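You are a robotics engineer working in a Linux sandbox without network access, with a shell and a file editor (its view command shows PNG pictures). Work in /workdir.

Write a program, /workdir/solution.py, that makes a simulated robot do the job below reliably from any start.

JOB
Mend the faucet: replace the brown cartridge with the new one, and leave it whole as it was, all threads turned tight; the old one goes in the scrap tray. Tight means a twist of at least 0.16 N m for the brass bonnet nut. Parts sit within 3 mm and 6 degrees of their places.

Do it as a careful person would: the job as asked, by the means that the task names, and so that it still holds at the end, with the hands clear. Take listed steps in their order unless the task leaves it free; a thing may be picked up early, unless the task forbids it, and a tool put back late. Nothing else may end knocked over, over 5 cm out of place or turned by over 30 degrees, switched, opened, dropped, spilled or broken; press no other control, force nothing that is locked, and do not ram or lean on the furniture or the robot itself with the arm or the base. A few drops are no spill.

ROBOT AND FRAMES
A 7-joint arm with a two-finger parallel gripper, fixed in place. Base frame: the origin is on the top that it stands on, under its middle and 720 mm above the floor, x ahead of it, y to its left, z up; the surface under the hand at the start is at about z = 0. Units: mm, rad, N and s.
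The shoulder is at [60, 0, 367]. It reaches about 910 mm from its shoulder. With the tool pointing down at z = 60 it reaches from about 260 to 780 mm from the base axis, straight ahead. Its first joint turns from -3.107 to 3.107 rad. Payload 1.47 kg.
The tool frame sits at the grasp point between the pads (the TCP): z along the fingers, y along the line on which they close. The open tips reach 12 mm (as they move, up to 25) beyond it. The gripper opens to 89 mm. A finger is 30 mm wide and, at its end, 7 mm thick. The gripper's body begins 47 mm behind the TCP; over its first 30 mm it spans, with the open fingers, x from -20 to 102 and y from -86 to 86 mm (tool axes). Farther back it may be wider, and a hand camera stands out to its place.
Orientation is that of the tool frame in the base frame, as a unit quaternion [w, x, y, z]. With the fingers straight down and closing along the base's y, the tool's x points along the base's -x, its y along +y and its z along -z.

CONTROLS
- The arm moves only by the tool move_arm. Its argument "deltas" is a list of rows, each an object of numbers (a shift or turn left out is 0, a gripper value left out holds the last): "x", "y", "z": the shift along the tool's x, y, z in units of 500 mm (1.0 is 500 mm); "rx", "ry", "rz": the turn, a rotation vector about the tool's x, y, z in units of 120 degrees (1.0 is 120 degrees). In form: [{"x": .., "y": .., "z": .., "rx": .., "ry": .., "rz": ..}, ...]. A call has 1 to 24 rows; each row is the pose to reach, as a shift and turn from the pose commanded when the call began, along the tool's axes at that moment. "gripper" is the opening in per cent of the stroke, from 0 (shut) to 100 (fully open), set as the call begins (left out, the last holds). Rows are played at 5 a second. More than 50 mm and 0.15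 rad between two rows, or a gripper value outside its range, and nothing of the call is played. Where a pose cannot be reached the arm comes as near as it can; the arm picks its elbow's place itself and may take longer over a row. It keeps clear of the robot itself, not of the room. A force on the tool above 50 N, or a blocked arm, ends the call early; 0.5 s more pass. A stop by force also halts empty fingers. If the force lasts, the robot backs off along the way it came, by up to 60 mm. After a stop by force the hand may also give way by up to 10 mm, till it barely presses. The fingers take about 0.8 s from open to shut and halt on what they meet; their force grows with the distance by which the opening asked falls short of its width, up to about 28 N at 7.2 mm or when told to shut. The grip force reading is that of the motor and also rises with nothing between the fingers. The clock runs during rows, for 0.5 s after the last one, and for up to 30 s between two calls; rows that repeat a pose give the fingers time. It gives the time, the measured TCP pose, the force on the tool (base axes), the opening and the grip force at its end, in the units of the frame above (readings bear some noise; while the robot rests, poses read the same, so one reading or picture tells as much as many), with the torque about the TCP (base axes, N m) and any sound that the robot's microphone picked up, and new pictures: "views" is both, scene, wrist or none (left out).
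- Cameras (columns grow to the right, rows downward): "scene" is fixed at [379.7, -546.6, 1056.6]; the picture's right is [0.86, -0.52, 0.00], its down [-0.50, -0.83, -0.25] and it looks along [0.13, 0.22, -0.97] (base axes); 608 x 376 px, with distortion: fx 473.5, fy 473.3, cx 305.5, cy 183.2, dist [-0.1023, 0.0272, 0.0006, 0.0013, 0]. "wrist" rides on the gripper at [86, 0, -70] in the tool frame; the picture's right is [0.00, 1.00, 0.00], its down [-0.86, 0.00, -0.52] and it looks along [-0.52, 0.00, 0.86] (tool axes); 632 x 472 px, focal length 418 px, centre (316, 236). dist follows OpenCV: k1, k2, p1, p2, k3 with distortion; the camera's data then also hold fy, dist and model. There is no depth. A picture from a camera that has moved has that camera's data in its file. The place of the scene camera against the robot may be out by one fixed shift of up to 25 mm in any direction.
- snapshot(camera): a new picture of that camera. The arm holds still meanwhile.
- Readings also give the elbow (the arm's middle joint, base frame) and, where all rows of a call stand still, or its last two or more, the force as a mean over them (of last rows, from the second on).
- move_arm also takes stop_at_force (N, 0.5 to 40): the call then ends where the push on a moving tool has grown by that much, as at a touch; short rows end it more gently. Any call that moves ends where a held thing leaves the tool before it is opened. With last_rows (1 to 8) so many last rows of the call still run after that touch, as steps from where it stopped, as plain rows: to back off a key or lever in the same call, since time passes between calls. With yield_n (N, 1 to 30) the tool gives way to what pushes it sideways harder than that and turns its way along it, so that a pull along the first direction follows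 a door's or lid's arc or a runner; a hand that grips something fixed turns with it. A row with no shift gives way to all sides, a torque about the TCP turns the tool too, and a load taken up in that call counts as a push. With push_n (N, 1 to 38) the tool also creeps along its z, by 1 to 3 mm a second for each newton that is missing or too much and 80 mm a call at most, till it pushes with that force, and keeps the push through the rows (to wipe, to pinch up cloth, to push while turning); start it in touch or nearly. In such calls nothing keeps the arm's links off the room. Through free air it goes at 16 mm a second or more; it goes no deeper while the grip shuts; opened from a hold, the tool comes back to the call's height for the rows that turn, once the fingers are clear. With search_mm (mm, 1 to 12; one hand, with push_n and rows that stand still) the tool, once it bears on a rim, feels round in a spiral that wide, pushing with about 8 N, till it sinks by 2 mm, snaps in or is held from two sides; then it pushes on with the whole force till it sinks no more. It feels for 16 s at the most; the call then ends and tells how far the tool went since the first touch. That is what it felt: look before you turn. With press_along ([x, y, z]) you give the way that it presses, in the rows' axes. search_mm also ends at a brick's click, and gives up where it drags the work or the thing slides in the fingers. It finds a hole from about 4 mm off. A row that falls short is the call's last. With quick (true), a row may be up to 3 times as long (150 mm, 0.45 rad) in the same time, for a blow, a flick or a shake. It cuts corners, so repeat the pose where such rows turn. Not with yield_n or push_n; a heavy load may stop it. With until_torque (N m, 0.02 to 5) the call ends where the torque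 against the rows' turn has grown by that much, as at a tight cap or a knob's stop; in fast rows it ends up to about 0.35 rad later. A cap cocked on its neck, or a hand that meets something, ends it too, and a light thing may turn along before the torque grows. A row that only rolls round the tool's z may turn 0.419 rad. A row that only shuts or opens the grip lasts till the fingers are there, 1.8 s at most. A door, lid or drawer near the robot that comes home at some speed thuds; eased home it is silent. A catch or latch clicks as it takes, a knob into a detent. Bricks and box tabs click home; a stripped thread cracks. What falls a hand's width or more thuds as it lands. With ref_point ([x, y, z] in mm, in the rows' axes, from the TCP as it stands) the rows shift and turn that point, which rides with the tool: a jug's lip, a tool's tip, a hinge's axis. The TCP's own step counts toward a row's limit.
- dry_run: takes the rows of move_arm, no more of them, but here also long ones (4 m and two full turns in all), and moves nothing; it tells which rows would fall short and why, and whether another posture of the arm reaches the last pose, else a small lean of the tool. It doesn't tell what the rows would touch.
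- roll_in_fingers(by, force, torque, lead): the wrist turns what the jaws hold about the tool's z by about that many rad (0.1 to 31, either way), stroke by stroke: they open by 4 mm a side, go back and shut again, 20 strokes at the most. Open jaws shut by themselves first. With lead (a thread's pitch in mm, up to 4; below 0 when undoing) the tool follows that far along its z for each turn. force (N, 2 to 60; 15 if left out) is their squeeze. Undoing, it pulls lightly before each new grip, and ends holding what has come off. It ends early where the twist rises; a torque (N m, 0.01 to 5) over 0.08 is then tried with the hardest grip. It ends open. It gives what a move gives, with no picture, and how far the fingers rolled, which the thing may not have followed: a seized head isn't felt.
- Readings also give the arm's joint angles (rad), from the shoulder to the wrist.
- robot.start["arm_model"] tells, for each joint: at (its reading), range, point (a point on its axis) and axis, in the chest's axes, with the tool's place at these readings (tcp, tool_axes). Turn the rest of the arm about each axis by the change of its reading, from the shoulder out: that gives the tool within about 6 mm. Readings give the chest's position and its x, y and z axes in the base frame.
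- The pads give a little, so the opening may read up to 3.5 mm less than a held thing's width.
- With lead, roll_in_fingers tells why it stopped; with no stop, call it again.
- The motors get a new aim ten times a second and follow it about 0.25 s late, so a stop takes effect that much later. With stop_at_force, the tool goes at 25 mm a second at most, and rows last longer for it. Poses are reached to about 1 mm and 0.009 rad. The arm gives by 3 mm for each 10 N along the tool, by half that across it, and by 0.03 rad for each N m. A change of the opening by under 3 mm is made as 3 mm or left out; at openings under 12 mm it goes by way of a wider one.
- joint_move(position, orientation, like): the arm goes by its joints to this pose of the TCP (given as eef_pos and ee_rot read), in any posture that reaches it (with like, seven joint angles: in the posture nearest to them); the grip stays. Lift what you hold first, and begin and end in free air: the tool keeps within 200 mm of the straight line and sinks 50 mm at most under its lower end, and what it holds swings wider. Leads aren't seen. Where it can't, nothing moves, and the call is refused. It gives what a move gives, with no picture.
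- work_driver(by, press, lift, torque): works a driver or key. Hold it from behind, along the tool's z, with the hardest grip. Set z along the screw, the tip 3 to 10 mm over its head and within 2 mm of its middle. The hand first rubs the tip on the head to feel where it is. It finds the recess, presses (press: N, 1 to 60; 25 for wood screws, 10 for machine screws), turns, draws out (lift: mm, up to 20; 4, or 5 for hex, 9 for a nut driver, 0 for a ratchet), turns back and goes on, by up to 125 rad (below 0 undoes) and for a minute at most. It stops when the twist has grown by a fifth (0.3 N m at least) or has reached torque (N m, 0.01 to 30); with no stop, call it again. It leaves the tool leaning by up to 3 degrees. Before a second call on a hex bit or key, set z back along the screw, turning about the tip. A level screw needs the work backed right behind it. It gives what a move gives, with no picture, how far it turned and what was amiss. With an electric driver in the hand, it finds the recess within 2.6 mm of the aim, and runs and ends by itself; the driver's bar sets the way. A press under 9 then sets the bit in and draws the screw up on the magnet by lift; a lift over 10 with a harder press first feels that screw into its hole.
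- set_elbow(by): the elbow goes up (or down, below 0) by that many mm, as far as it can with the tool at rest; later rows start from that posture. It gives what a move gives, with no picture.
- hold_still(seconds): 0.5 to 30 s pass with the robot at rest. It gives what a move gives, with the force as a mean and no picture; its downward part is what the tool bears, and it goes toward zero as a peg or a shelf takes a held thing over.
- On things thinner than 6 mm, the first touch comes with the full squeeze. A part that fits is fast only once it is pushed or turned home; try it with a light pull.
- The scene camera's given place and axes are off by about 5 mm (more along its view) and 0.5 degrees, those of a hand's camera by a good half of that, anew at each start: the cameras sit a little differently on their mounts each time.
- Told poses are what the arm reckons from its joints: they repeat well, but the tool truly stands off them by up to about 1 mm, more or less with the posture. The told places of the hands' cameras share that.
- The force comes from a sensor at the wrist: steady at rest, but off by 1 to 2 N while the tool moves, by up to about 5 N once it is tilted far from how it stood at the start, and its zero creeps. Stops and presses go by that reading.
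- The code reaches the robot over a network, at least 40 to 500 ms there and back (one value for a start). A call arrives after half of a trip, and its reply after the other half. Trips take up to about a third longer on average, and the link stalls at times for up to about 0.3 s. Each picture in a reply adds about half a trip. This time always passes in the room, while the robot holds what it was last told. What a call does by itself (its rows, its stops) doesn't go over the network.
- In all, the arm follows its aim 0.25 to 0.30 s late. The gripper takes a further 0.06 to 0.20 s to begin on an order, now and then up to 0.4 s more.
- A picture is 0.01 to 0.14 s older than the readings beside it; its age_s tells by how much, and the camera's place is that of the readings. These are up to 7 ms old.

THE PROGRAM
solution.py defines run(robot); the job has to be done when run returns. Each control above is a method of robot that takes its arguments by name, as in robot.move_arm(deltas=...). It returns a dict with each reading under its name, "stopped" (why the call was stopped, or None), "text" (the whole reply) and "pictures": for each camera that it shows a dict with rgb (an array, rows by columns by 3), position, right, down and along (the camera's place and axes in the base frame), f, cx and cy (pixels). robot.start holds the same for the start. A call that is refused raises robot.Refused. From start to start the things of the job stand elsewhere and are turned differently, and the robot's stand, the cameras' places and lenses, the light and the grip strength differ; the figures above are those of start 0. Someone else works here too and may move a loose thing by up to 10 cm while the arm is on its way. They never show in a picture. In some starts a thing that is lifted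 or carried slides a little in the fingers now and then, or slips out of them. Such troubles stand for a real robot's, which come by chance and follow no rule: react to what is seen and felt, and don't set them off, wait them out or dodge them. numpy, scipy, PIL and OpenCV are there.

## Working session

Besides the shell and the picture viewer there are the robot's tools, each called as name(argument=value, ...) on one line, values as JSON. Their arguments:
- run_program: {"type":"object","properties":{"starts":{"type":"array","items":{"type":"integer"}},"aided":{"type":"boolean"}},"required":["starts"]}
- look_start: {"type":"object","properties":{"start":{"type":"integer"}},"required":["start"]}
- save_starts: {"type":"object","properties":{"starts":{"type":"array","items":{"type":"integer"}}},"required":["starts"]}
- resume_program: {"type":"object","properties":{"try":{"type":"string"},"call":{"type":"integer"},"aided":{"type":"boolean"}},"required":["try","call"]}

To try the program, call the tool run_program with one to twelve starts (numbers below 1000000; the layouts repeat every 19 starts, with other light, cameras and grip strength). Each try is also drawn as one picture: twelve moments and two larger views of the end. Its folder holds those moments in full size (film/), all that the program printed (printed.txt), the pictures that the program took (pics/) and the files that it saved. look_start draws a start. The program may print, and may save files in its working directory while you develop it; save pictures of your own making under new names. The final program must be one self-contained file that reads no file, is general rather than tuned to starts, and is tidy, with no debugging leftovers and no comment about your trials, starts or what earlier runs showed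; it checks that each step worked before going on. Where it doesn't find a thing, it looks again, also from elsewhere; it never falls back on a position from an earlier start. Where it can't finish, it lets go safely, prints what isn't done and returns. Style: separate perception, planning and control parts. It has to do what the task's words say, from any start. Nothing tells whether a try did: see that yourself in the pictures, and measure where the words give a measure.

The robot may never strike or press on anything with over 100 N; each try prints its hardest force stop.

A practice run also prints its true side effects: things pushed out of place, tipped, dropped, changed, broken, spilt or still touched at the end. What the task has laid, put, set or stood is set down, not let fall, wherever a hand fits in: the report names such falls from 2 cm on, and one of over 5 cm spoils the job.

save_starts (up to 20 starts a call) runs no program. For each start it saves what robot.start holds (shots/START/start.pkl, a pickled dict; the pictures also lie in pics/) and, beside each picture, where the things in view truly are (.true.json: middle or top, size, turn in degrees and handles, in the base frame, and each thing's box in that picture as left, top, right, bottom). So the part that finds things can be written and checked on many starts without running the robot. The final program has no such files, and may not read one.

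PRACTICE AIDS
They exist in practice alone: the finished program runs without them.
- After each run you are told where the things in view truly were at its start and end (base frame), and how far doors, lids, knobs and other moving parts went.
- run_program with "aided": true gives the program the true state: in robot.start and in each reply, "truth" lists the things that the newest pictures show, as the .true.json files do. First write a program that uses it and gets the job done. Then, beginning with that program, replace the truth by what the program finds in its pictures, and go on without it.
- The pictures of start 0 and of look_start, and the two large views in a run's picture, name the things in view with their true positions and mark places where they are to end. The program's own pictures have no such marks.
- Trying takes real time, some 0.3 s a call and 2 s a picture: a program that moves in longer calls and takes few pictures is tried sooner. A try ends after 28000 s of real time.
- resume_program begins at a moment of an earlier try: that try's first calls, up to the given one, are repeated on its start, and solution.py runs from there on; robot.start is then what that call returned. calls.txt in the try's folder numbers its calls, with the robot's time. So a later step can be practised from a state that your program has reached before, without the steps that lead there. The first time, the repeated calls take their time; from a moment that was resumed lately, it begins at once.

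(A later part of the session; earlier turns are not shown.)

```bash
cd /workdir/dev; ls -la; cat mk.sh; cat p0_head.py p1_parts.py
```

```text
total 188
drwxr-xr-x 2 agent agent  4096 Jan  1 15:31 .
drwxr-xr-x 8 agent agent  4096 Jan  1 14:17 ..
-rw-r--r-- 1 agent agent  3794 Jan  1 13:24 base.py
-rw-r--r-- 1 agent agent 10357 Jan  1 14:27 d1.py
-rw-r--r-- 1 agent agent   934 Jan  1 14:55 data.py
-rw-r--r-- 1 agent agent   714 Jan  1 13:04 e1.py
-rw-r--r-- 1 agent agent   717 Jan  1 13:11 e2.py
-rw-r--r-- 1 agent agent   926 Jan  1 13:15 e3.py
-rw-r--r-- 1 agent agent   827 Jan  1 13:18 e4.py
-rw-r--r-- 1 agent agent   411 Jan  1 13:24 e5.py
-rw-r--r-- 1 agent agent  1155 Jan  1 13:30 e6.py
-rw-r--r-- 1 agent agent  1408 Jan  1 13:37 e7.py
-rw-r--r-- 1 agent agent  1276 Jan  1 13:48 e8.py
-rw-r--r-- 1 agent agent  1232 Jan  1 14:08 e9.py
-rw-r--r-- 1 agent agent  2883 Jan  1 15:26 lib.py
-rwxr-xr-x 1 agent agent    55 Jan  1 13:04 mk.sh
-rw-r--r-- 1 agent agent   920 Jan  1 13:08 mont.py
-rw-r--r-- 1 agent agent  2221 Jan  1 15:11 p0_head.py
-rw-r--r-- 1 agent agent  5617 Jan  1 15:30 p1_parts.py
-rw-r--r-- 1 agent agent  6463 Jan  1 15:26 p2a_view.py
-rw-r--r-- 1 agent agent  8089 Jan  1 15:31 p2b_bench.py
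-rw-r--r-- 1 agent agent  5163 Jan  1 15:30 p2c_fit.py
-rw-r--r-- 1 agent agent  6834 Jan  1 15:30 p2d_parts.py
-rw-r--r-- 1 agent agent  9255 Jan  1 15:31 p3_plan.py
-rw-r--r-- 1 agent agent  4729 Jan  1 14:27 p4_arm.py
-rwxr-xr-x 1 agent agent   219 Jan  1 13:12 pr.sh
-rw-r--r-- 1 agent agent   334 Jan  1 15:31 t1.py
-rw-r--r-- 1 agent agent   821 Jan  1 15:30 t10.py
-rw-r--r-- 1 agent agent  1853 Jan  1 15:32 t11.py
-rw-r--r-- 1 agent agent   758 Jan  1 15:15 t2.py
-rw-r--r-- 1 agent agent   770 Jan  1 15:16 t3.py
-rw-r--r-- 1 agent agent  2090 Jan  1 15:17 t4.py
-rw-r--r-- 1 agent agent   647 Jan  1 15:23 t5.py
-rw-r--r-- 1 agent agent  3260 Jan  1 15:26 t6.py
-rw-r--r-- 1 agent agent  2745 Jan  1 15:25 t7.py
-rw-r--r-- 1 agent agent   906 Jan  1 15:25 t8.py
-rw-r--r-- 1 agent agent  1519 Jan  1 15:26 t9.py
#!/bin/bash
cd /workdir/dev; cat "$@" > ../solution.py
"""Replace the cartridge of a faucet: take the stack apart, swap the cartridge, build it up again."""
import math
from dataclasses import dataclass, field
from functools import cached_property

import cv2
import numpy as np
from scipy.optimize import least_squares
from scipy.spatial.transform import Rotation

# ======================================================================================
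# Geometry helpers (mm, rad, base frame unless said otherwise)
# ======================================================================================

UP = np.array([0.0, 0.0, 1.0])


def unit(v):
    v = np.asarray(v, float)
    return v / np.maximum(np.linalg.norm(v, axis=-1, keepdims=True), 1e-9)


def wrap(angle):
    return (angle + math.pi) % (2 * math.pi) - math.pi


def at(xy, z):
    return np.array([xy[0], xy[1], z], float)


def toward(heading):
    return np.array([math.cos(heading), math.sin(heading)])


def heading_of(v):
    return math.atan2(v[1], v[0])


def spin(vector):
    return Rotation.from_rotvec(vector).as_matrix()


def apart(a, b):
    return float(np.hypot(a[0] - b[0], a[1] - b[1]))


def hand_axes(heading, lean=0.0):
    """Fingers down, the camera's side toward `heading`; `lean` swings the tips to that side."""
    c, s = math.cos(heading), math.sin(heading)
    return np.array([[c, s, 0], [s, -c, 0], [0, 0, -1.0]]) @ spin([0, lean, 0])


def heading_and_lean(axes):
    heading = math.atan2(axes[0, 1], -axes[1, 1])
    return heading, math.atan2(axes[2, 0], -axes[2, 2])


# ======================================================================================
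# The robot's dimensions
# ======================================================================================

SHOULDER = np.array([60.0, 0.0, 367.0])
FULL_OPENING = 88.8
CAMERA_PLACE = np.array([86.0, 0.0, -70.0])
CAMERA_SIGHT = unit([-0.518, 0.0, 0.855])
TOP_DOWN_LEAN = 0.545


def tip_reach(opening):
    """How far the finger tips stand beyond the TCP."""
    return float(np.interp(opening, [0, 15, 25, 35, 45, 55, 70, 89], [24.3, 25.2, 25.3, 24.6, 23.6, 21.8, 18.7, 12.3]))


def bearing(xy):
    return heading_of(np.asarray(xy)[:2] - SHOULDER[:2])


def radius(xy):
    return apart(xy, SHOULDER)


# ======================================================================================
# The things of the job
# ======================================================================================

MAT_Z = 12.0
MAT_HALF = np.array([150.0, 400.0])
PLATE_HALF = np.array([65.0, 75.0])
PLATE_CORNERS = np.array([[x, y, 0.0] for x in (-65.0, 65.0) for y in (-75.0, 75.0)])
PLATE_Z = 36.0
TRAY_HALF = np.array([65.0, 50.0])
TRAY_FLOOR_Z = 16.0
TRAY_RIM_Z = 37.0
COLLAR_Z = 111.0
STEM_Z = 174.4
LEVER_LENGTH = 75.0
DOTS_Z = 182.8
DOT_RADIUS = 2.3
DOTS = np.array([[4.0, 4.0, 23.0], [4.0, -4.0, 23.0]])   # red and blue, in the lever's frame


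@dataclass(frozen=True)
class Shape:
    """An outline in the thing's own frame (x to its front, z up its axis)."""
    tubes: tuple = ()   # inner radius, outer radius, lower and upper height
    rims: tuple = ()    # circles: radius, height, and the middle's x and y if it is off the axis
    lines: tuple = ()   # straight edges: two ends

    def above(self, z):
        return Shape(tuple((a, b, max(low, z), high) for a, b, low, high in self.tubes if high > z + 2),
                     tuple(rim for rim in self.rims if rim[1] > z), self.lines)


def oblong(half, z, inset):
    x, y = half
    return tuple(line for s in (-1, 1) for line in (((s * x, inset - y, z), (s * x, y - inset, z)),
                                                    ((inset - x, s * y, z), (x - inset, s * y, z))))


@dataclass(frozen=True)
class Part:
    """A turned part. Heights count from its foot."""
    name: str
    height: float
    width: float
    seat_z: float       # its foot, when it sits in the faucet
    grip_width: float
    tip_height: float   # where the finger tips go
    opening: float      # the jaws' opening around it
    colour: str
    shape: Shape


CARTRIDGE = Shape(tubes=((0, 12.5, 0.4, 35.7), (0, 8, 35.7, 54), (0, 4.2, 54, 78.5)),
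                  rims=((12.5, 0.4), (12.5, 8.3), (12.5, 27.5), (12.5, 30.2), (12.5, 35.7), (8, 54), (4.2, 54), (3.6, 79)))
LEVER = Part("lever", 23.0, 32.0, 160.0, 32.0, 2.5, 52.0, "plain",
             Shape(tubes=((0, 16, 1, 21), (0, 14, 21, 23)),
                   rims=((14, 23), (16, 20.8), (16, 1), (DOT_RADIUS, 23, *DOTS[0, :2]), (DOT_RADIUS, 23, *DOTS[1, :2])),
                   lines=(((20, 7.7, 21), (72, 7.7, 21)), ((20, -7.7, 21), (72, -7.7, 21)), ((75, -6, 21), (75, 6, 21)))))
DOME = Part("dome", 56.5, 50.0, 99.0, 50.0, 24.0, 70.0, "plain",
            Shape(tubes=((23, 25, 0.3, 49), (6.8, 19, 54, 56.5)), rims=((25, 0.3), (24.2, 50.9), (6.8, 56.5))))
RING = Part("limit ring", 8.0, 28.0, 140.0, 28.0, 1.2, 44.0, "red",
            Shape(tubes=((8.6, 14, 0.5, 7.7),), rims=((14, 0.5), (13.9, 7.8), (8.5, 0.5), (8.7, 8))))
NUT = Part("bonnet nut", 37.0, 42.0, 103.0, 42.0, 13.0, 60.0, "brass",
           Shape(tubes=((17, 21, 0.8, 36), (8.8, 20, 33, 37)), rims=((21, 0.8), (17, 0), (20.85, 36.1), (8.75, 37))))
WASHER = Part("washer", 5.0, 29.0, 131.0, 29.0, 0.6, 44.0, "plain",
              Shape(tubes=((8.6, 14.5, 0.5, 4.8),), rims=((14.5, 0.5), (14.4, 4.9), (8.55, 0.6), (8.6, 5))))
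OLD = Part("old cartridge", 79.0, 25.0, 95.4, 25.0, 20.0, 44.0, "plain", CARTRIDGE)
NEW = Part("new cartridge", 79.0, 25.0, 95.4, 16.0, 37.0, 40.0, "blue", CARTRIDGE)
PLATE = Shape(lines=oblong(PLATE_HALF, 0.0, 8.0))
MAT = Shape(lines=oblong(MAT_HALF - 5.0, 0.0, 10.0))


@dataclass
class Pose:
    """Where a thing is: the middle of its foot, and its own axes as columns."""
    foot: np.ndarray
    axes: np.ndarray

    def moved(self, axes, origin):
        return Pose(axes @ self.foot + origin, axes @ self.axes)

    def within(self, axes, origin):
        return self.moved(axes.T, -axes.T @ origin)

    def point(self, height):
        return self.foot + height * self.up

    @property
    def front(self):
        return self.axes[:, 0]

    @property
    def up(self):
        return self.axes[:, 2]

    @property
    def tilt(self):
        return math.acos(float(np.clip(self.up[2], -1, 1)))


def standing(xy, z, heading=0.0):
    return Pose(at(xy, z), spin(heading * UP))


@dataclass
class Slab:
    """A level rectangle; its first half size runs along `heading`."""
    middle: np.ndarray
    heading: float
    half: np.ndarray
    top: float
    rounding: float = 0.0

    @property
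    def pose(self):
        return standing(self.middle, self.top, self.heading)

    def at_pose(self, pose):
        return Slab(pose.foot[:2].copy(), heading_of(pose.front), self.half, self.top, self.rounding)

    def local(self, points):
        c, s = toward(self.heading)
        return (np.asarray(points, float)[..., :2] - self.middle[:2]) @ np.array([[c, -s], [s, c]])

    def place(self, local):
        c, s = toward(self.heading)
        return np.asarray(local, float) @ np.array([[c, s], [-s, c]]) + self.middle[:2]

    def outside(self, points):
        """Distance from the outline, seen from above; negative inside."""
        d = np.abs(self.local(points)) - self.half + self.rounding
        return np.linalg.norm(np.maximum(d, 0), axis=-1) + np.minimum(d.max(axis=-1), 0) - self.rounding

    def gap(self, points):
        side, above = self.outside(points), points[..., 2] - self.top
        return np.where((side > 0) & (above > 0), np.hypot(side, above), np.maximum(side, above))


def post(xy, size, top):
    return Slab(np.asarray(xy, float)[:2], 0.0, np.array([size, size]), top, size)


def bar(a, b, size, top):
    a, b = np.asarray(a, float)[:2], np.asarray(b, float)[:2]
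    return Slab((a + b) / 2, heading_of(b - a), np.array([apart(a, b) / 2 + size, size]), top, size)
```

```bash
cd /workdir/dev; cat p2a_view.py p2b_bench.py
```

```text
# ======================================================================================
# Perception: pictures
# ======================================================================================

def sample(image, pixels):
    """Interpolated values of an image at pixel places of any shape."""
    flat = np.asarray(pixels, np.float32).reshape(-1, 2)
    padded = np.zeros((-(-len(flat) // 1024) * 1024, 2), np.float32)
    padded[:len(flat)] = flat
    values = cv2.remap(image, padded.reshape(-1, 1024, 2), None, cv2.INTER_LINEAR, borderMode=cv2.BORDER_REPLICATE)
    return values.reshape(len(padded), -1)[:len(flat)].reshape(pixels.shape[:-1] + image.shape[2:])


class View:
    """A picture, its camera and, for the wrist camera, the hand that may block the sight."""

    def __init__(self, picture, hand=None, mounting=np.zeros(6)):
        self.rgb = np.asarray(picture["rgb"], np.float32)
        self.told_place = np.array(picture["position"], float)
        self.told_axes = np.column_stack([picture["right"], picture["down"], picture["along"]])
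        self.focal = np.array([picture["f"], picture.get("fy", picture["f"])], float)
        self.centre = np.array([picture["cx"], picture["cy"]], float)
        self.distortion = picture.get("dist")
        self.size = np.array(self.rgb.shape[1::-1])
        self.hand = hand
        self.mount(mounting)

    def mount(self, mounting):
        """Correct the told camera pose by a shift and a turn in the camera's own axes."""
        self.place = self.told_place + self.told_axes @ mounting[:3]
        self.axes = self.told_axes @ spin(mounting[3:])

    def project(self, points):
        local = (points - self.place) @ self.axes
        flat = local[..., :2] / np.maximum(local[..., 2:], 1.0)
        if self.distortion is not None:
            k1, k2, p1, p2, k3 = self.distortion
            x, y = np.clip(flat[..., 0], -1.5, 1.5), np.clip(flat[..., 1], -1.5, 1.5)
            r2 = x * x + y * y
            gain = 1 + r2 * (k1 + r2 * (k2 + r2 * k3))
            flat = np.stack([x * gain + 2 * p1 * x * y + p2 * (r2 + 2 * x * x),
                             y * gain + 2 * p2 * x * y + p1 * (r2 + 2 * y * y)], axis=-1)
        return flat * self.focal + self.centre

    def on_level(self, pixel, z):
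        """The point at a height that a pixel of the wrist camera shows."""
        ray = self.axes @ np.append((np.asarray(pixel) - self.centre) / self.focal, 1.0)
        return self.place + ray * (z - self.place[2]) / min(ray[2], -0.05)

    def scale(self, point):
        """Pixels per mm at a point."""
        return self.focal[0] / max((point - self.place) @ self.axes[:, 2], 1.0)

    def shows(self, points):
        pixels = self.project(points)
        seen = np.all((pixels > 3) & (pixels < self.size - 4), axis=-1) & ((points - self.place) @ self.axes[:, 2] > 20)
        if self.hand is None:
            return seen
        place, axes, opening = self.hand
        eye, rays = (self.place - place) @ axes, (points - self.place) @ axes
        rays = np.where(np.abs(rays) < 1e-6, 1e-6, rays)
        for side in (-1, 1):
            for out, ahead, wide in ((10.0, tip_reach(opening) + 1.5, 17.0), (45.0, tip_reach(opening) - 14.0, 20.0)):
                a = ([-wide, side * (opening / 2 + 0.3), -70.0] - eye) / rays
                b = ([wide, side * (opening / 2 + out), ahead] - eye) / rays
                enter, leave = np.minimum(a, b).max(axis=-1), np.maximum(a, b).min(axis=-1)
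                seen &= ~((enter < leave) & (enter < 1.0))
        return seen

    @cached_property
    def tones(self):
        """Logarithms of the colours, in which shade is a mere offset."""
        return np.log(cv2.GaussianBlur(self.rgb, (0, 0), 0.7) + 14.0)

    @cached_property
    def hues(self):
        """Red and blue against green."""
        return np.ascontiguousarray(self.tones[..., [0, 2]] - self.tones[..., [1]])

    @cached_property
    def slopes(self):
        """Gradients of brightness and hue along columns and rows, in units of a clear edge."""
        smooth = cv2.GaussianBlur(self.rgb, (0, 0), 0.7)
        grey = smooth.mean(axis=2)
        layers = np.dstack([grey, 1.5 * cv2.GaussianBlur(smooth[..., [0, 2]] - smooth[..., [1]], (0, 0), 0.6)])
        level = cv2.GaussianBlur(grey, (0, 0), 6.0)[..., None] + 25.0
        gx, gy = (cv2.Sobel(layers, cv2.CV_32F, dx, 1 - dx) / (8 * level) for dx in (1, 0))
        clear = 0.010 + 2.0 * float(np.median(np.sqrt((gx * gx + gy * gy).sum(axis=2))))
        return gx / clear, gy / clear

    @cached_property
    def grain(self):
        """The direction of the edges as a double-angle vector, whose length nears 1 on a clear edge."""
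        gx, gy = self.slopes
        xx, yy, xy = (gx * gx).sum(axis=2), (gy * gy).sum(axis=2), (gx * gy).sum(axis=2)
        return np.dstack([xx - yy, 2 * xy]) / (xx + yy + 1.0)[..., None]

    def normals(self, points, tangents):
        along = unit(self.project(points + 0.2 * tangents) - self.project(points))
        return np.stack([-along[..., 1], along[..., 0]], axis=-1)

    def agreement(self, pixels, normals):
        """Near 1 where the picture has an edge with that normal, near 0 on plain ground or in clutter."""
        x, y = normals[..., 0], normals[..., 1]
        return (sample(self.grain, pixels) * np.stack([x * x - y * y, 2 * x * y], axis=-1)).sum(axis=-1)

    def nearest_edges(self, pixels, normals, reach):
        """For each pixel the way along its normal to the likeliest edge, and a weight for that."""
        steps = np.arange(-reach - 1.0, reach + 1.01, 0.5)
        line = pixels[:, None] + steps[:, None] * normals[:, None]
        gx, gy = (sample(slope, line) for slope in self.slopes)
        strength = np.linalg.norm(gx * normals[:, None, :1] + gy * normals[:, None, 1:], axis=-1)
        before, here, after = strength[:, :-4], strength[:, 2:-2], strength[:, 4:]
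        peak = (here >= strength[:, 1:-3]) & (here >= strength[:, 3:-1])
        merit = peak * here / (here + 2.0) * np.exp(-0.5 * (steps[2:-2] / reach) ** 2)
        row, best = np.arange(len(pixels)), merit.argmax(axis=1)
        a, b, c = before[row, best], here[row, best], after[row, best]
        offsets = steps[2:-2][best] + np.clip(0.5 * (c - a) / np.maximum(2 * b - a - c, 1e-3), -0.5, 0.5)
        weights = np.maximum(self.agreement(pixels + offsets[:, None] * normals, normals), 0) * (merit[row, best] > 0)
        return offsets, weights


# ======================================================================================
# Perception: the mat, the faucet's plate and the tray
# ======================================================================================

def level_map(views, z, middle, extent, step):
    """The colours on a level square around a point, as a list of (tones, seen) for each view."""
    ticks = np.arange(-extent, extent + 1e-6, step)
    x, y = np.meshgrid(middle[0] + ticks, middle[1] + ticks)
    points = np.dstack([x, y, np.full_like(x, z)])
    return [(sample(view.tones, view.project(points)), view.shows(points)) for view in views]


def best_rectangle(views, evidence, z, half, middle, reach, step, band):
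    """The rectangle near `middle` with the most evidence inside and the least around it: (slab, score)."""
    layers = level_map(views, z, middle, step * math.ceil((reach + np.linalg.norm(half + band)) / step), step)
    votes = sum(np.clip(evidence(tones), -1, 1) * seen for tones, seen in layers)
    votes = (votes / np.maximum(sum(seen.astype(int) for _, seen in layers), 1)).astype(np.float32)
    centre = (len(votes) - 1) / 2
    inner, outer = (tuple(2 * int(round(h / step)) + 1 for h in half + more) for more in (0.0, band))
    allowed = (np.hypot(*(np.indices(votes.shape) - centre)) * step <= reach).astype(np.uint8)
    best = (None, -math.inf)
    for degrees in np.arange(0.0, 180.0, 2.0):
        turned = cv2.warpAffine(votes, cv2.getRotationMatrix2D((centre, centre), degrees, 1.0), votes.shape)
        within, around = (cv2.boxFilter(turned, -1, size, normalize=False, borderType=cv2.BORDER_CONSTANT)
                          for size in (inner, outer))
        score = (within / np.prod(inner) - (around - within) / (np.prod(outer) - np.prod(inner))) / 2
        _, top, _, cell = cv2.minMaxLoc(score, allowed)
        if top > best[1]:
            slab = Slab(np.array(middle[:2], float), math.radians(degrees), half, z)
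            slab.middle = slab.place((np.array(cell) - centre) * step)
            best = (slab, top)
    return best


def coolness(tones):
    return tones[..., 2] - tones[..., 0]


def yellowness(tones):
    return tones[..., 1] - tones[..., 2]


def find_mat(views, near=SHOULDER, reach=680.0, step=8.0):
    """The blue-grey mat on the warm table top, with its heading pointing away from the robot's side."""
    tries = [best_rectangle(views, lambda tones: (coolness(tones) - limit) / 0.1, MAT_Z, MAT_HALF, near, reach, step, 32.0)
             for limit in (-0.3, -0.2, -0.1, 0.0, 0.1)]
    mat, score = max(tries, key=lambda pair: pair[1])
    if score < 0.45:
        return None
    if mat.local(SHOULDER)[0] > 0:
        mat.heading = wrap(mat.heading + math.pi)
    pose = refine(MAT, mat.pose, views, [4, 4, 0, 0, 0, 0.02], reaches=(8.0, 6.0, 4.0))
    return mat.at_pose(pose)


def find_tray(views, near, reach):
    tray, score = best_rectangle(views, lambda tones: (yellowness(tones) - 0.75) / 0.15,
                                 TRAY_RIM_Z - 4.0, TRAY_HALF, near, reach, 3.0, 15.0)
    tray.top = TRAY_RIM_Z
    return tray if score > 0.55 else None


def find_plate(views, mat):
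    """The marble plate, which is paler than the mat. Its heading may be out by half a turn."""
    points = np.array([at(mat.place(spot[:2]), MAT_Z) for spot in grid([1, 0, 0], [0, 1, 0], MAT_HALF - 30.0, 20.0)])
    shade = np.median(np.concatenate([sample(view.tones, view.project(points))[view.shows(points), 0] for view in views]))
    plate, score = best_rectangle(
        views, lambda tones: np.minimum(tones[..., 0] - shade - 0.35, 0.6 - yellowness(tones)) / 0.1,
        PLATE_Z, PLATE_HALF, mat.middle, 400.0, 3.0, 15.0)
    return plate if score > 0.4 and mat.outside(plate.middle) < 0 else None


def plate_outline(pose, view):
    """The plate's upper edges, but for those whose side shows as a narrow, confusing strip."""
    eye = (view.place - pose.foot) @ pose.axes
    middles = np.mean(PLATE.lines, axis=1)
    over = (unit(middles) @ eye - np.linalg.norm(middles, axis=1)) / eye[2]
    return Shape(lines=tuple(line for line, slant in zip(PLATE.lines, over) if not 0.0 < slant < 0.2))


def follow_plate(view, plate, reach=7.0):
    """The plate's exact place near a known one, or None if it is not there."""
    shape = plate_outline(plate.pose, view)
    pose, _ = slide_onto(shape, plate.pose, view, level_grid(reach, 0.7))
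    pose = refine(shape, pose, [view], [2, 2, 0, 0, 0, 0.03])
    return plate.at_pose(pose) if match(shape, pose, view) > 0.4 else None


def spots(layer, centre, reach, size):
    """Peaks of blobs about `size` pixels in radius, strongest first: (strength, pixel)."""
    peaks = cv2.GaussianBlur(layer, (0, 0), 0.6 * size) - cv2.GaussianBlur(layer, (0, 0), 1.5 * size)
    rows, columns = np.nonzero((peaks >= cv2.dilate(peaks, np.ones((5, 5)))) & (peaks > 0.02))
    found = [(float(peaks[r, c]), np.array([c, r], float)) for r, c in zip(rows, columns)
             if apart((c, r), centre) < reach]
    return sorted(found, key=lambda spot: -spot[0])[:25]


def blob_middle(channel, pixel, size):
    """The centre of a dark dot."""
    for _ in range(3):
        half = int(1.6 * size + 1.5)
        patch = cv2.getRectSubPix(channel, (2 * half + 1, 2 * half + 1), tuple(map(float, pixel)))
        dy, dx = np.indices(patch.shape) - half
        spread = np.hypot(dx, dy)
        dark, light = np.median(patch[spread < 0.5 * size + 0.5]), np.median(patch[np.abs(spread - half + 0.5) < 0.7])
        share = np.clip(2.0 * (light - patch) / max(light - dark, 1.0) - 0.5, 0, 1) * (spread < half - 0.5)
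        pixel = pixel + np.array([(share * dx).sum(), (share * dy).sum()]) / max(share.sum(), 1e-6)
    return pixel


def find_dots(view, near, reach):
    """The pixels of the red and the blue dot on the lever, looked for within `reach` mm of a point."""
    scale, centre = view.scale(near), view.project(near)
    size, red, blue = DOT_RADIUS * scale, view.hues[..., 0], view.hues[..., 1] - view.hues[..., 0]
    pairs = [(min(a, b) + 0.2 * (a + b), p, q)
             for a, p in spots(red, centre, reach * scale, size) for b, q in spots(blue, centre, reach * scale, size)
             if abs(apart(view.on_level(p, near[2]), view.on_level(q, near[2])) - apart(*DOTS)) < 0.8 + 1.2 / scale]
    if not pairs:
        return None
    strength, p, q = max(pairs, key=lambda pair: pair[0])
    if strength < 0.1:
        return None
    green, red = (np.ascontiguousarray(view.rgb[..., i]) for i in (1, 0))
    return np.array([blob_middle(green, p, size), blob_middle(red, q, size)])


def sight_marks(view, plate):
    """The pixels of the lever's dots and of the plate's corners, or None if they are not all made out."""
    dots = find_dots(view, at(plate.middle, DOTS_Z), 30.0)
    shape = plate_outline(plate.pose, view)
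    pose, _ = slide_onto(shape, plate.pose, view, level_grid(15.0, 0.8))
    pose = refine(PLATE, pose, [view], [10, 10, 15, 0.02, 0.02, 0.05], reaches=(6.0, 4.0, 3.0, 2.0, 1.5, 1.5))
    if dots is None or match(PLATE, pose, view) < 0.4:
        return None
    return np.vstack([dots, view.project(PLATE_CORNERS @ pose.axes.T + pose.foot)])


def calibrate(sightings, marks):
    """The wrist camera's true mounting, from (view, pixels) of fixed marks whose heights are known.

    Gives the mounting, the marks' places and the error that is left, in pixels.
    """
    spread = np.array([3.0, 3.0, 5.0, 0.004, 0.004, 0.004])
    noise = np.where(marks[:, 2:] > STEM_Z, 0.4, 1.0)

    def misfit(x):
        places = x[6:].reshape(-1, 3)
        errors = [x[:6] / spread, (places[:, 2] - marks[:, 2]) / 0.7]
        for view, pixels in sightings:
            view.mount(x[:6])
            errors.append(((view.project(places) - pixels) / noise).ravel())
        return np.concatenate(errors)

    fit = least_squares(misfit, np.append(np.zeros(6), marks), x_scale=np.append(spread, np.ones(marks.size)),
                        loss="soft_l1", f_scale=1.5)
    return fit.x[:6], fit.x[6:].reshape(-1, 3), float(np.abs(misfit(fit.x)).mean())
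```

```bash
cd /workdir/dev; cat p2c_fit.py p2d_parts.py
```

```text
# ======================================================================================
# Perception: fitting outlines to pictures
# ======================================================================================

def outline(shape, pose, view, spacing=3.0):
    """Points about `spacing` pixels apart on the visible edges of a thing, and the edges' directions."""
    eye = (view.place - pose.foot) @ pose.axes
    step = spacing / view.scale(pose.foot)
    points, tangents, lines = [], [], list(shape.lines)
    for size, z, *middle in shape.rims:
        angles = np.linspace(0, 2 * math.pi, max(8, int(2 * math.pi * size / step)), endpoint=False)
        c, s = np.cos(angles), np.sin(angles)
        points.append(np.column_stack([size * c, size * s, 0 * c]) + at(middle or (0, 0), z))
        tangents.append(np.column_stack([-s, c, 0 * c]))
    for _, size, low, high in shape.tubes:
        if np.hypot(*eye[:2]) > 1.2 * size:
            for side in (-1, 1):
                xy = size * toward(heading_of(eye) + side * math.acos(size / np.hypot(*eye[:2])))
                lines.append((at(xy, low + 0.5), at(xy, high - 0.5)))
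    for a, b in np.array(lines, float):
        length = np.linalg.norm(np.cross(b - a, unit(eye - a)))
        points.append(np.linspace(a, b, int(length / step) + 1))
        tangents.append(np.tile(unit(b - a), (len(points[-1]), 1)))
    points, tangents = np.vstack(points), np.vstack(tangents)
    free = ~behind_tubes(shape.tubes, points, eye)
    points, tangents = points[free] @ pose.axes.T + pose.foot, tangents[free] @ pose.axes.T
    seen = view.shows(points)
    return points[seen], tangents[seen]


def behind_tubes(tubes, points, eye, margin=0.35):
    """Whether the sight from the eye to each point runs through one of the tubes."""
    rays = eye - points
    rise = np.where(np.abs(rays[:, 2]) < 1e-6, 1e-6, rays[:, 2])
    nearest = -(points[:, :2] * rays[:, :2]).sum(axis=1) / np.maximum((rays[:, :2] ** 2).sum(axis=1), 1e-9)
    hidden = np.zeros(len(points), bool)
    for inner, outer, low, high in tubes:
        a, b = np.sort(np.clip([(low + margin - points[:, 2]) / rise, (high - margin - points[:, 2]) / rise], 0, 1), axis=0)
        first, last, least = (np.linalg.norm(points[:, :2] + t[:, None] * rays[:, :2], axis=1)
                              for t in (a, b, np.clip(nearest, a, b)))
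        hidden |= (b > a) & (least < outer - margin) & (np.maximum(first, last) > inner + margin)
    return hidden


def match(shape, pose, view):
    """The share of a thing's outline that the picture bears out."""
    points, tangents = outline(shape, pose, view)
    if len(points) < 12:
        return 0.0
    return float(view.agreement(view.project(points), view.normals(points, tangents)).mean())


def slide_onto(shape, pose, view, shifts):
    """The best of many shifts of a pose: (pose, match)."""
    points, tangents = outline(shape, pose, view, 4.0)
    if len(points) < 12:
        return pose, 0.0
    scores = view.agreement(view.project(points + shifts[:, None]), view.normals(points, tangents)).mean(axis=1)
    return Pose(pose.foot + shifts[scores.argmax()], pose.axes), float(scores.max())


def grid(first, second, reach, step):
    """Shifts along two directions."""
    a, b = (np.arange(-math.ceil(r / step), math.ceil(r / step) + 1) * step for r in np.broadcast_to(reach, 2))
    return (a[:, None, None] * np.asarray(first, float) + b[:, None] * np.asarray(second, float)).reshape(-1, 3)


def level_grid(reach, step):
    return grid([1, 0, 0], [0, 1, 0], reach, step)


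def refine(shape, pose, views, spread, frame=np.eye(3), pivot=0.0, reaches=(4.0, 3.0, 2.0, 1.5, 1.5)):
    """Move a pose till its outline lies on the pictures' edges.

    `spread` tells how far it may plausibly shift along and turn about the axes of `frame`;
    it turns about the point at the height `pivot` on its axis.
    """
    twists = np.kron(np.eye(2), frame) * np.asarray(spread, float)
    moved = np.zeros(6)
    for reach in reaches:
        centre, rows = pose.point(pivot), []
        for view in views:
            points, tangents = outline(shape, pose, view, 2.0)
            if len(points):
                pixels, normals = view.project(points), view.normals(points, tangents)
                effects = [((view.project(points + 0.01 * (twist[:3] + np.cross(twist[3:], points - centre))) - pixels)
                            * normals).sum(axis=1) / 0.01 for twist in twists.T]
                rows.append(np.column_stack([*effects, *view.nearest_edges(pixels, normals, reach)]))
        if not rows:
            break
        rows = np.vstack(rows)
        effects, offsets, step = rows[:, :6], rows[:, 6], np.zeros(6)
        for tolerance in (1.0, 0.6, 0.4):
            weights = rows[:, 7] / (1 + ((offsets - effects @ step) / (tolerance * reach)) ** 2) ** 2
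            step = np.linalg.solve(effects.T * weights @ effects + np.eye(6), effects.T @ (weights * offsets) - moved)
        moved += step
        twist = twists @ step
        turn = spin(twist[3:])
        pose = Pose(centre + twist[:3] + turn @ (pose.foot - centre), turn @ pose.axes)
    return pose


# ======================================================================================
# Perception: the parts
# ======================================================================================

def colour_masks(hues):
    red, blue = hues[..., 0], hues[..., 1]
    return {"red": (red > 0.42) & (red > -0.9 * blue), "brass": (blue < -0.5) & (red < -0.9 * blue), "blue": blue - red > 0.62}


def has_colour(part, pose, view):
    """Whether the picture has the part's colour where the part would be."""
    angles = np.arange(12) * math.pi / 6
    points = np.array([at((inner + outer) / 2 * toward(angle), z) for inner, outer, low, high in part.shape.tubes[:2]
                       for z in np.linspace(low, high, 5)[1:4] for angle in angles]) @ pose.axes.T + pose.foot
    shares = {name: mask.mean() for name, mask in colour_masks(sample(view.hues, view.project(points))).items()}
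    if part.colour != "plain":
        return shares[part.colour] > 0.3
    return shares["red"] < 0.3 and shares["blue"] < 0.3 and (part is OLD or shares["brass"] < 0.5)


def find_resting(part, guess, view, reach=8.0):
    """A part near the pose in which it was last known to rest, or None."""
    turns = (0.0, -0.06, 0.06, -0.12, 0.12) if part is LEVER or guess.tilt > 1.0 else (0.0,)
    shifts = level_grid(reach, 1.2 / view.scale(guess.foot))
    pose, _ = max((slide_onto(part.shape, Pose(guess.foot, spin(turn * UP) @ guess.axes), view, shifts) for turn in turns),
                  key=lambda found: found[1])
    pose = refine(part.shape, pose, [view], [2, 2, 0, 0, 0, 0.05 * (len(turns) > 1)])
    return pose if match(part.shape, pose, view) > 0.55 and has_colour(part, pose, view) else None


def find_on_axis(part, seat, view, rise, sway):
    """A part on the faucet's axis, at most `rise` above its seat and `sway` beside it: (pose, match)."""
    shifts = level_grid(sway, 0.5)[:, None] + np.arange(0.0, rise + 0.1, 0.5)[:, None] * UP
    shape = CARTRIDGE.above(COLLAR_Z + 2.0 - seat.foot[2]) if part.shape is CARTRIDGE else part.shape
    pose, _ = slide_onto(shape, seat, view, shifts.reshape(-1, 3))
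    side, up = (2.0 * (sway > 0), 2.0 * (rise > 0))
    lever = 0.05 * (part is LEVER)
    pose = refine(shape, pose, [view], [side, side, up, lever / 5, lever, lever], seat.axes, pivot=0.5 * part.height)
    return pose, match(shape, pose, view) * has_colour(part, pose, view)


def find_stem(seat, view, hidden_below):
    """The seated cartridge, which may lean in its socket, from what shows of it above a height."""
    shape = CARTRIDGE.above(hidden_below - seat.foot[2])
    pose, _ = slide_onto(shape, seat, view, level_grid(6.0, 0.5))
    top = refine(shape, pose, [view], [2, 2, 0, 0, 0, 0], reaches=(3.0, 2.0)).point(60.0)
    lean = spin(np.cross(UP, top - seat.point(60.0)) / 60.0)
    pose = refine(shape, Pose(seat.foot, lean @ seat.axes), [view], [1, 1, 0, 0.004, 0.004, 0], pivot=60.0)
    return pose if match(shape, pose, view) > 0.45 else None


def centre_in_hand(part, pose, view):
    """A part that was just gripped at a known height."""
    shifts = grid(view.hand[1][:, 1], np.cross(view.hand[1][:, 1], UP), (1.5, 4.0), 0.3)
    pose, _ = slide_onto(part.shape, pose, view, shifts)
    pose = refine(part.shape, pose, [view], [1, 1, 0, 0, 0, 0.03 * (part is LEVER)], reaches=(3.0, 2.0, 1.5, 1.5))
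    return pose, match(part.shape, pose, view)


def follow_in_hand(part, pose, view):
    """A held part that may have slid down or swung between the pads: (pose, match)."""
    place, axes, opening = view.hand
    pivot = float(np.clip((place + (tip_reach(opening) - 8.0) * axes[:, 2] - pose.foot) @ pose.up, 0, part.height))
    slides = np.arange(-4.0, part.height - part.tip_height + 4.0, 0.4)[:, None] * -UP
    tries = []
    for swing in np.arange(-0.36, 0.361, 0.04):
        turn = spin(swing * axes[:, 1])
        swung = Pose(pose.point(pivot) + turn @ (pose.foot - pose.point(pivot)), turn @ pose.axes)
        found, score = slide_onto(part.shape, swung, view, slides)
        tries.append((score - 0.15 * abs(swing), found))
    frame = np.column_stack([np.cross(axes[:, 1], UP), axes[:, 1], UP])
    found = refine(part.shape, max(tries, key=lambda pair: pair[0])[1], [view], [0.02, 0.1, 3, 0, 0.05, 0], frame, pivot)
    same, other = match(part.shape, pose, view), match(part.shape, found, view)
    return (pose, same) if same > other - 0.06 else (found, other)


def resting_poses(part, xy, floor):
    """The ways in which a part can lie on a level surface, with its middle over `xy`."""
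    middle, turns = part.height / 2 * UP, np.arange(0.0, 2 * math.pi, 0.15)
    if part is LEVER:
        upright = [spin(turn * UP) @ spin([roll, 0, 0]) for turn in turns for roll in (0, math.pi, math.pi / 2, -math.pi / 2)]
    else:
        upright = [np.eye(3)] + [spin([math.pi, 0, 0])] * (part in (NUT, DOME))
        upright += [spin(turn * UP) @ spin([0, math.pi / 2, 0]) for turn in turns]
    return [Pose(at(xy, floor + (part.height if abs(axes[2, 2]) > 0.5 else part.width) / 2) - axes @ middle, axes)
            for axes in upright]


def likely_places(part, view):
    """Pixels where there are edges in all directions and, for a coloured part, its colour."""
    size = 0.3 * part.width * view.scale(view.on_level(view.centre, MAT_Z))
    clutter = cv2.GaussianBlur(np.linalg.norm(view.grain, axis=2), (0, 0), size)
    clutter -= np.linalg.norm(cv2.GaussianBlur(view.grain, (0, 0), size), axis=2)
    if part.colour != "plain":
        clutter *= np.sqrt(cv2.GaussianBlur(colour_masks(view.hues)[part.colour].astype(np.float32), (0, 0), size))
    window = np.ones((2 * int(1.5 * size) + 1,) * 2)
    rows, columns = np.nonzero((clutter >= cv2.dilate(clutter, window)) & (clutter > 0.04))
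    return [np.array([c, r], float) for r, c in sorted(zip(rows, columns), key=lambda cell: -clutter[cell])]


def search(part, view, bench):
    """A part anywhere in a picture, standing or fallen; None if it is not seen."""
    found = []
    places = [view.on_level(pixel, MAT_Z + 0.4 * part.height) for pixel in likely_places(part, view)]
    for place in [place for place in places if bench.may_lie_at(part, place)][:8]:
        shifts = level_grid(8.0 + 0.25 * part.height, 1.5 / view.scale(place))
        tries = [slide_onto(part.shape, pose, view, shifts) for pose in resting_poses(part, place, bench.floor(place))]
        for pose, _ in sorted(tries, key=lambda pair: -pair[1])[:4]:
            pose = refine(part.shape, pose, [view], [3, 3, 0, 0, 0, 0.1], pivot=part.height / 2)
            if has_colour(part, pose, view) and bench.may_lie_at(part, pose.point(part.height / 2)):
                found.append((match(part.shape, pose, view), pose))
    score, pose = max(found, key=lambda pair: pair[0], default=(0.0, None))
    return pose if score > 0.55 else None
```

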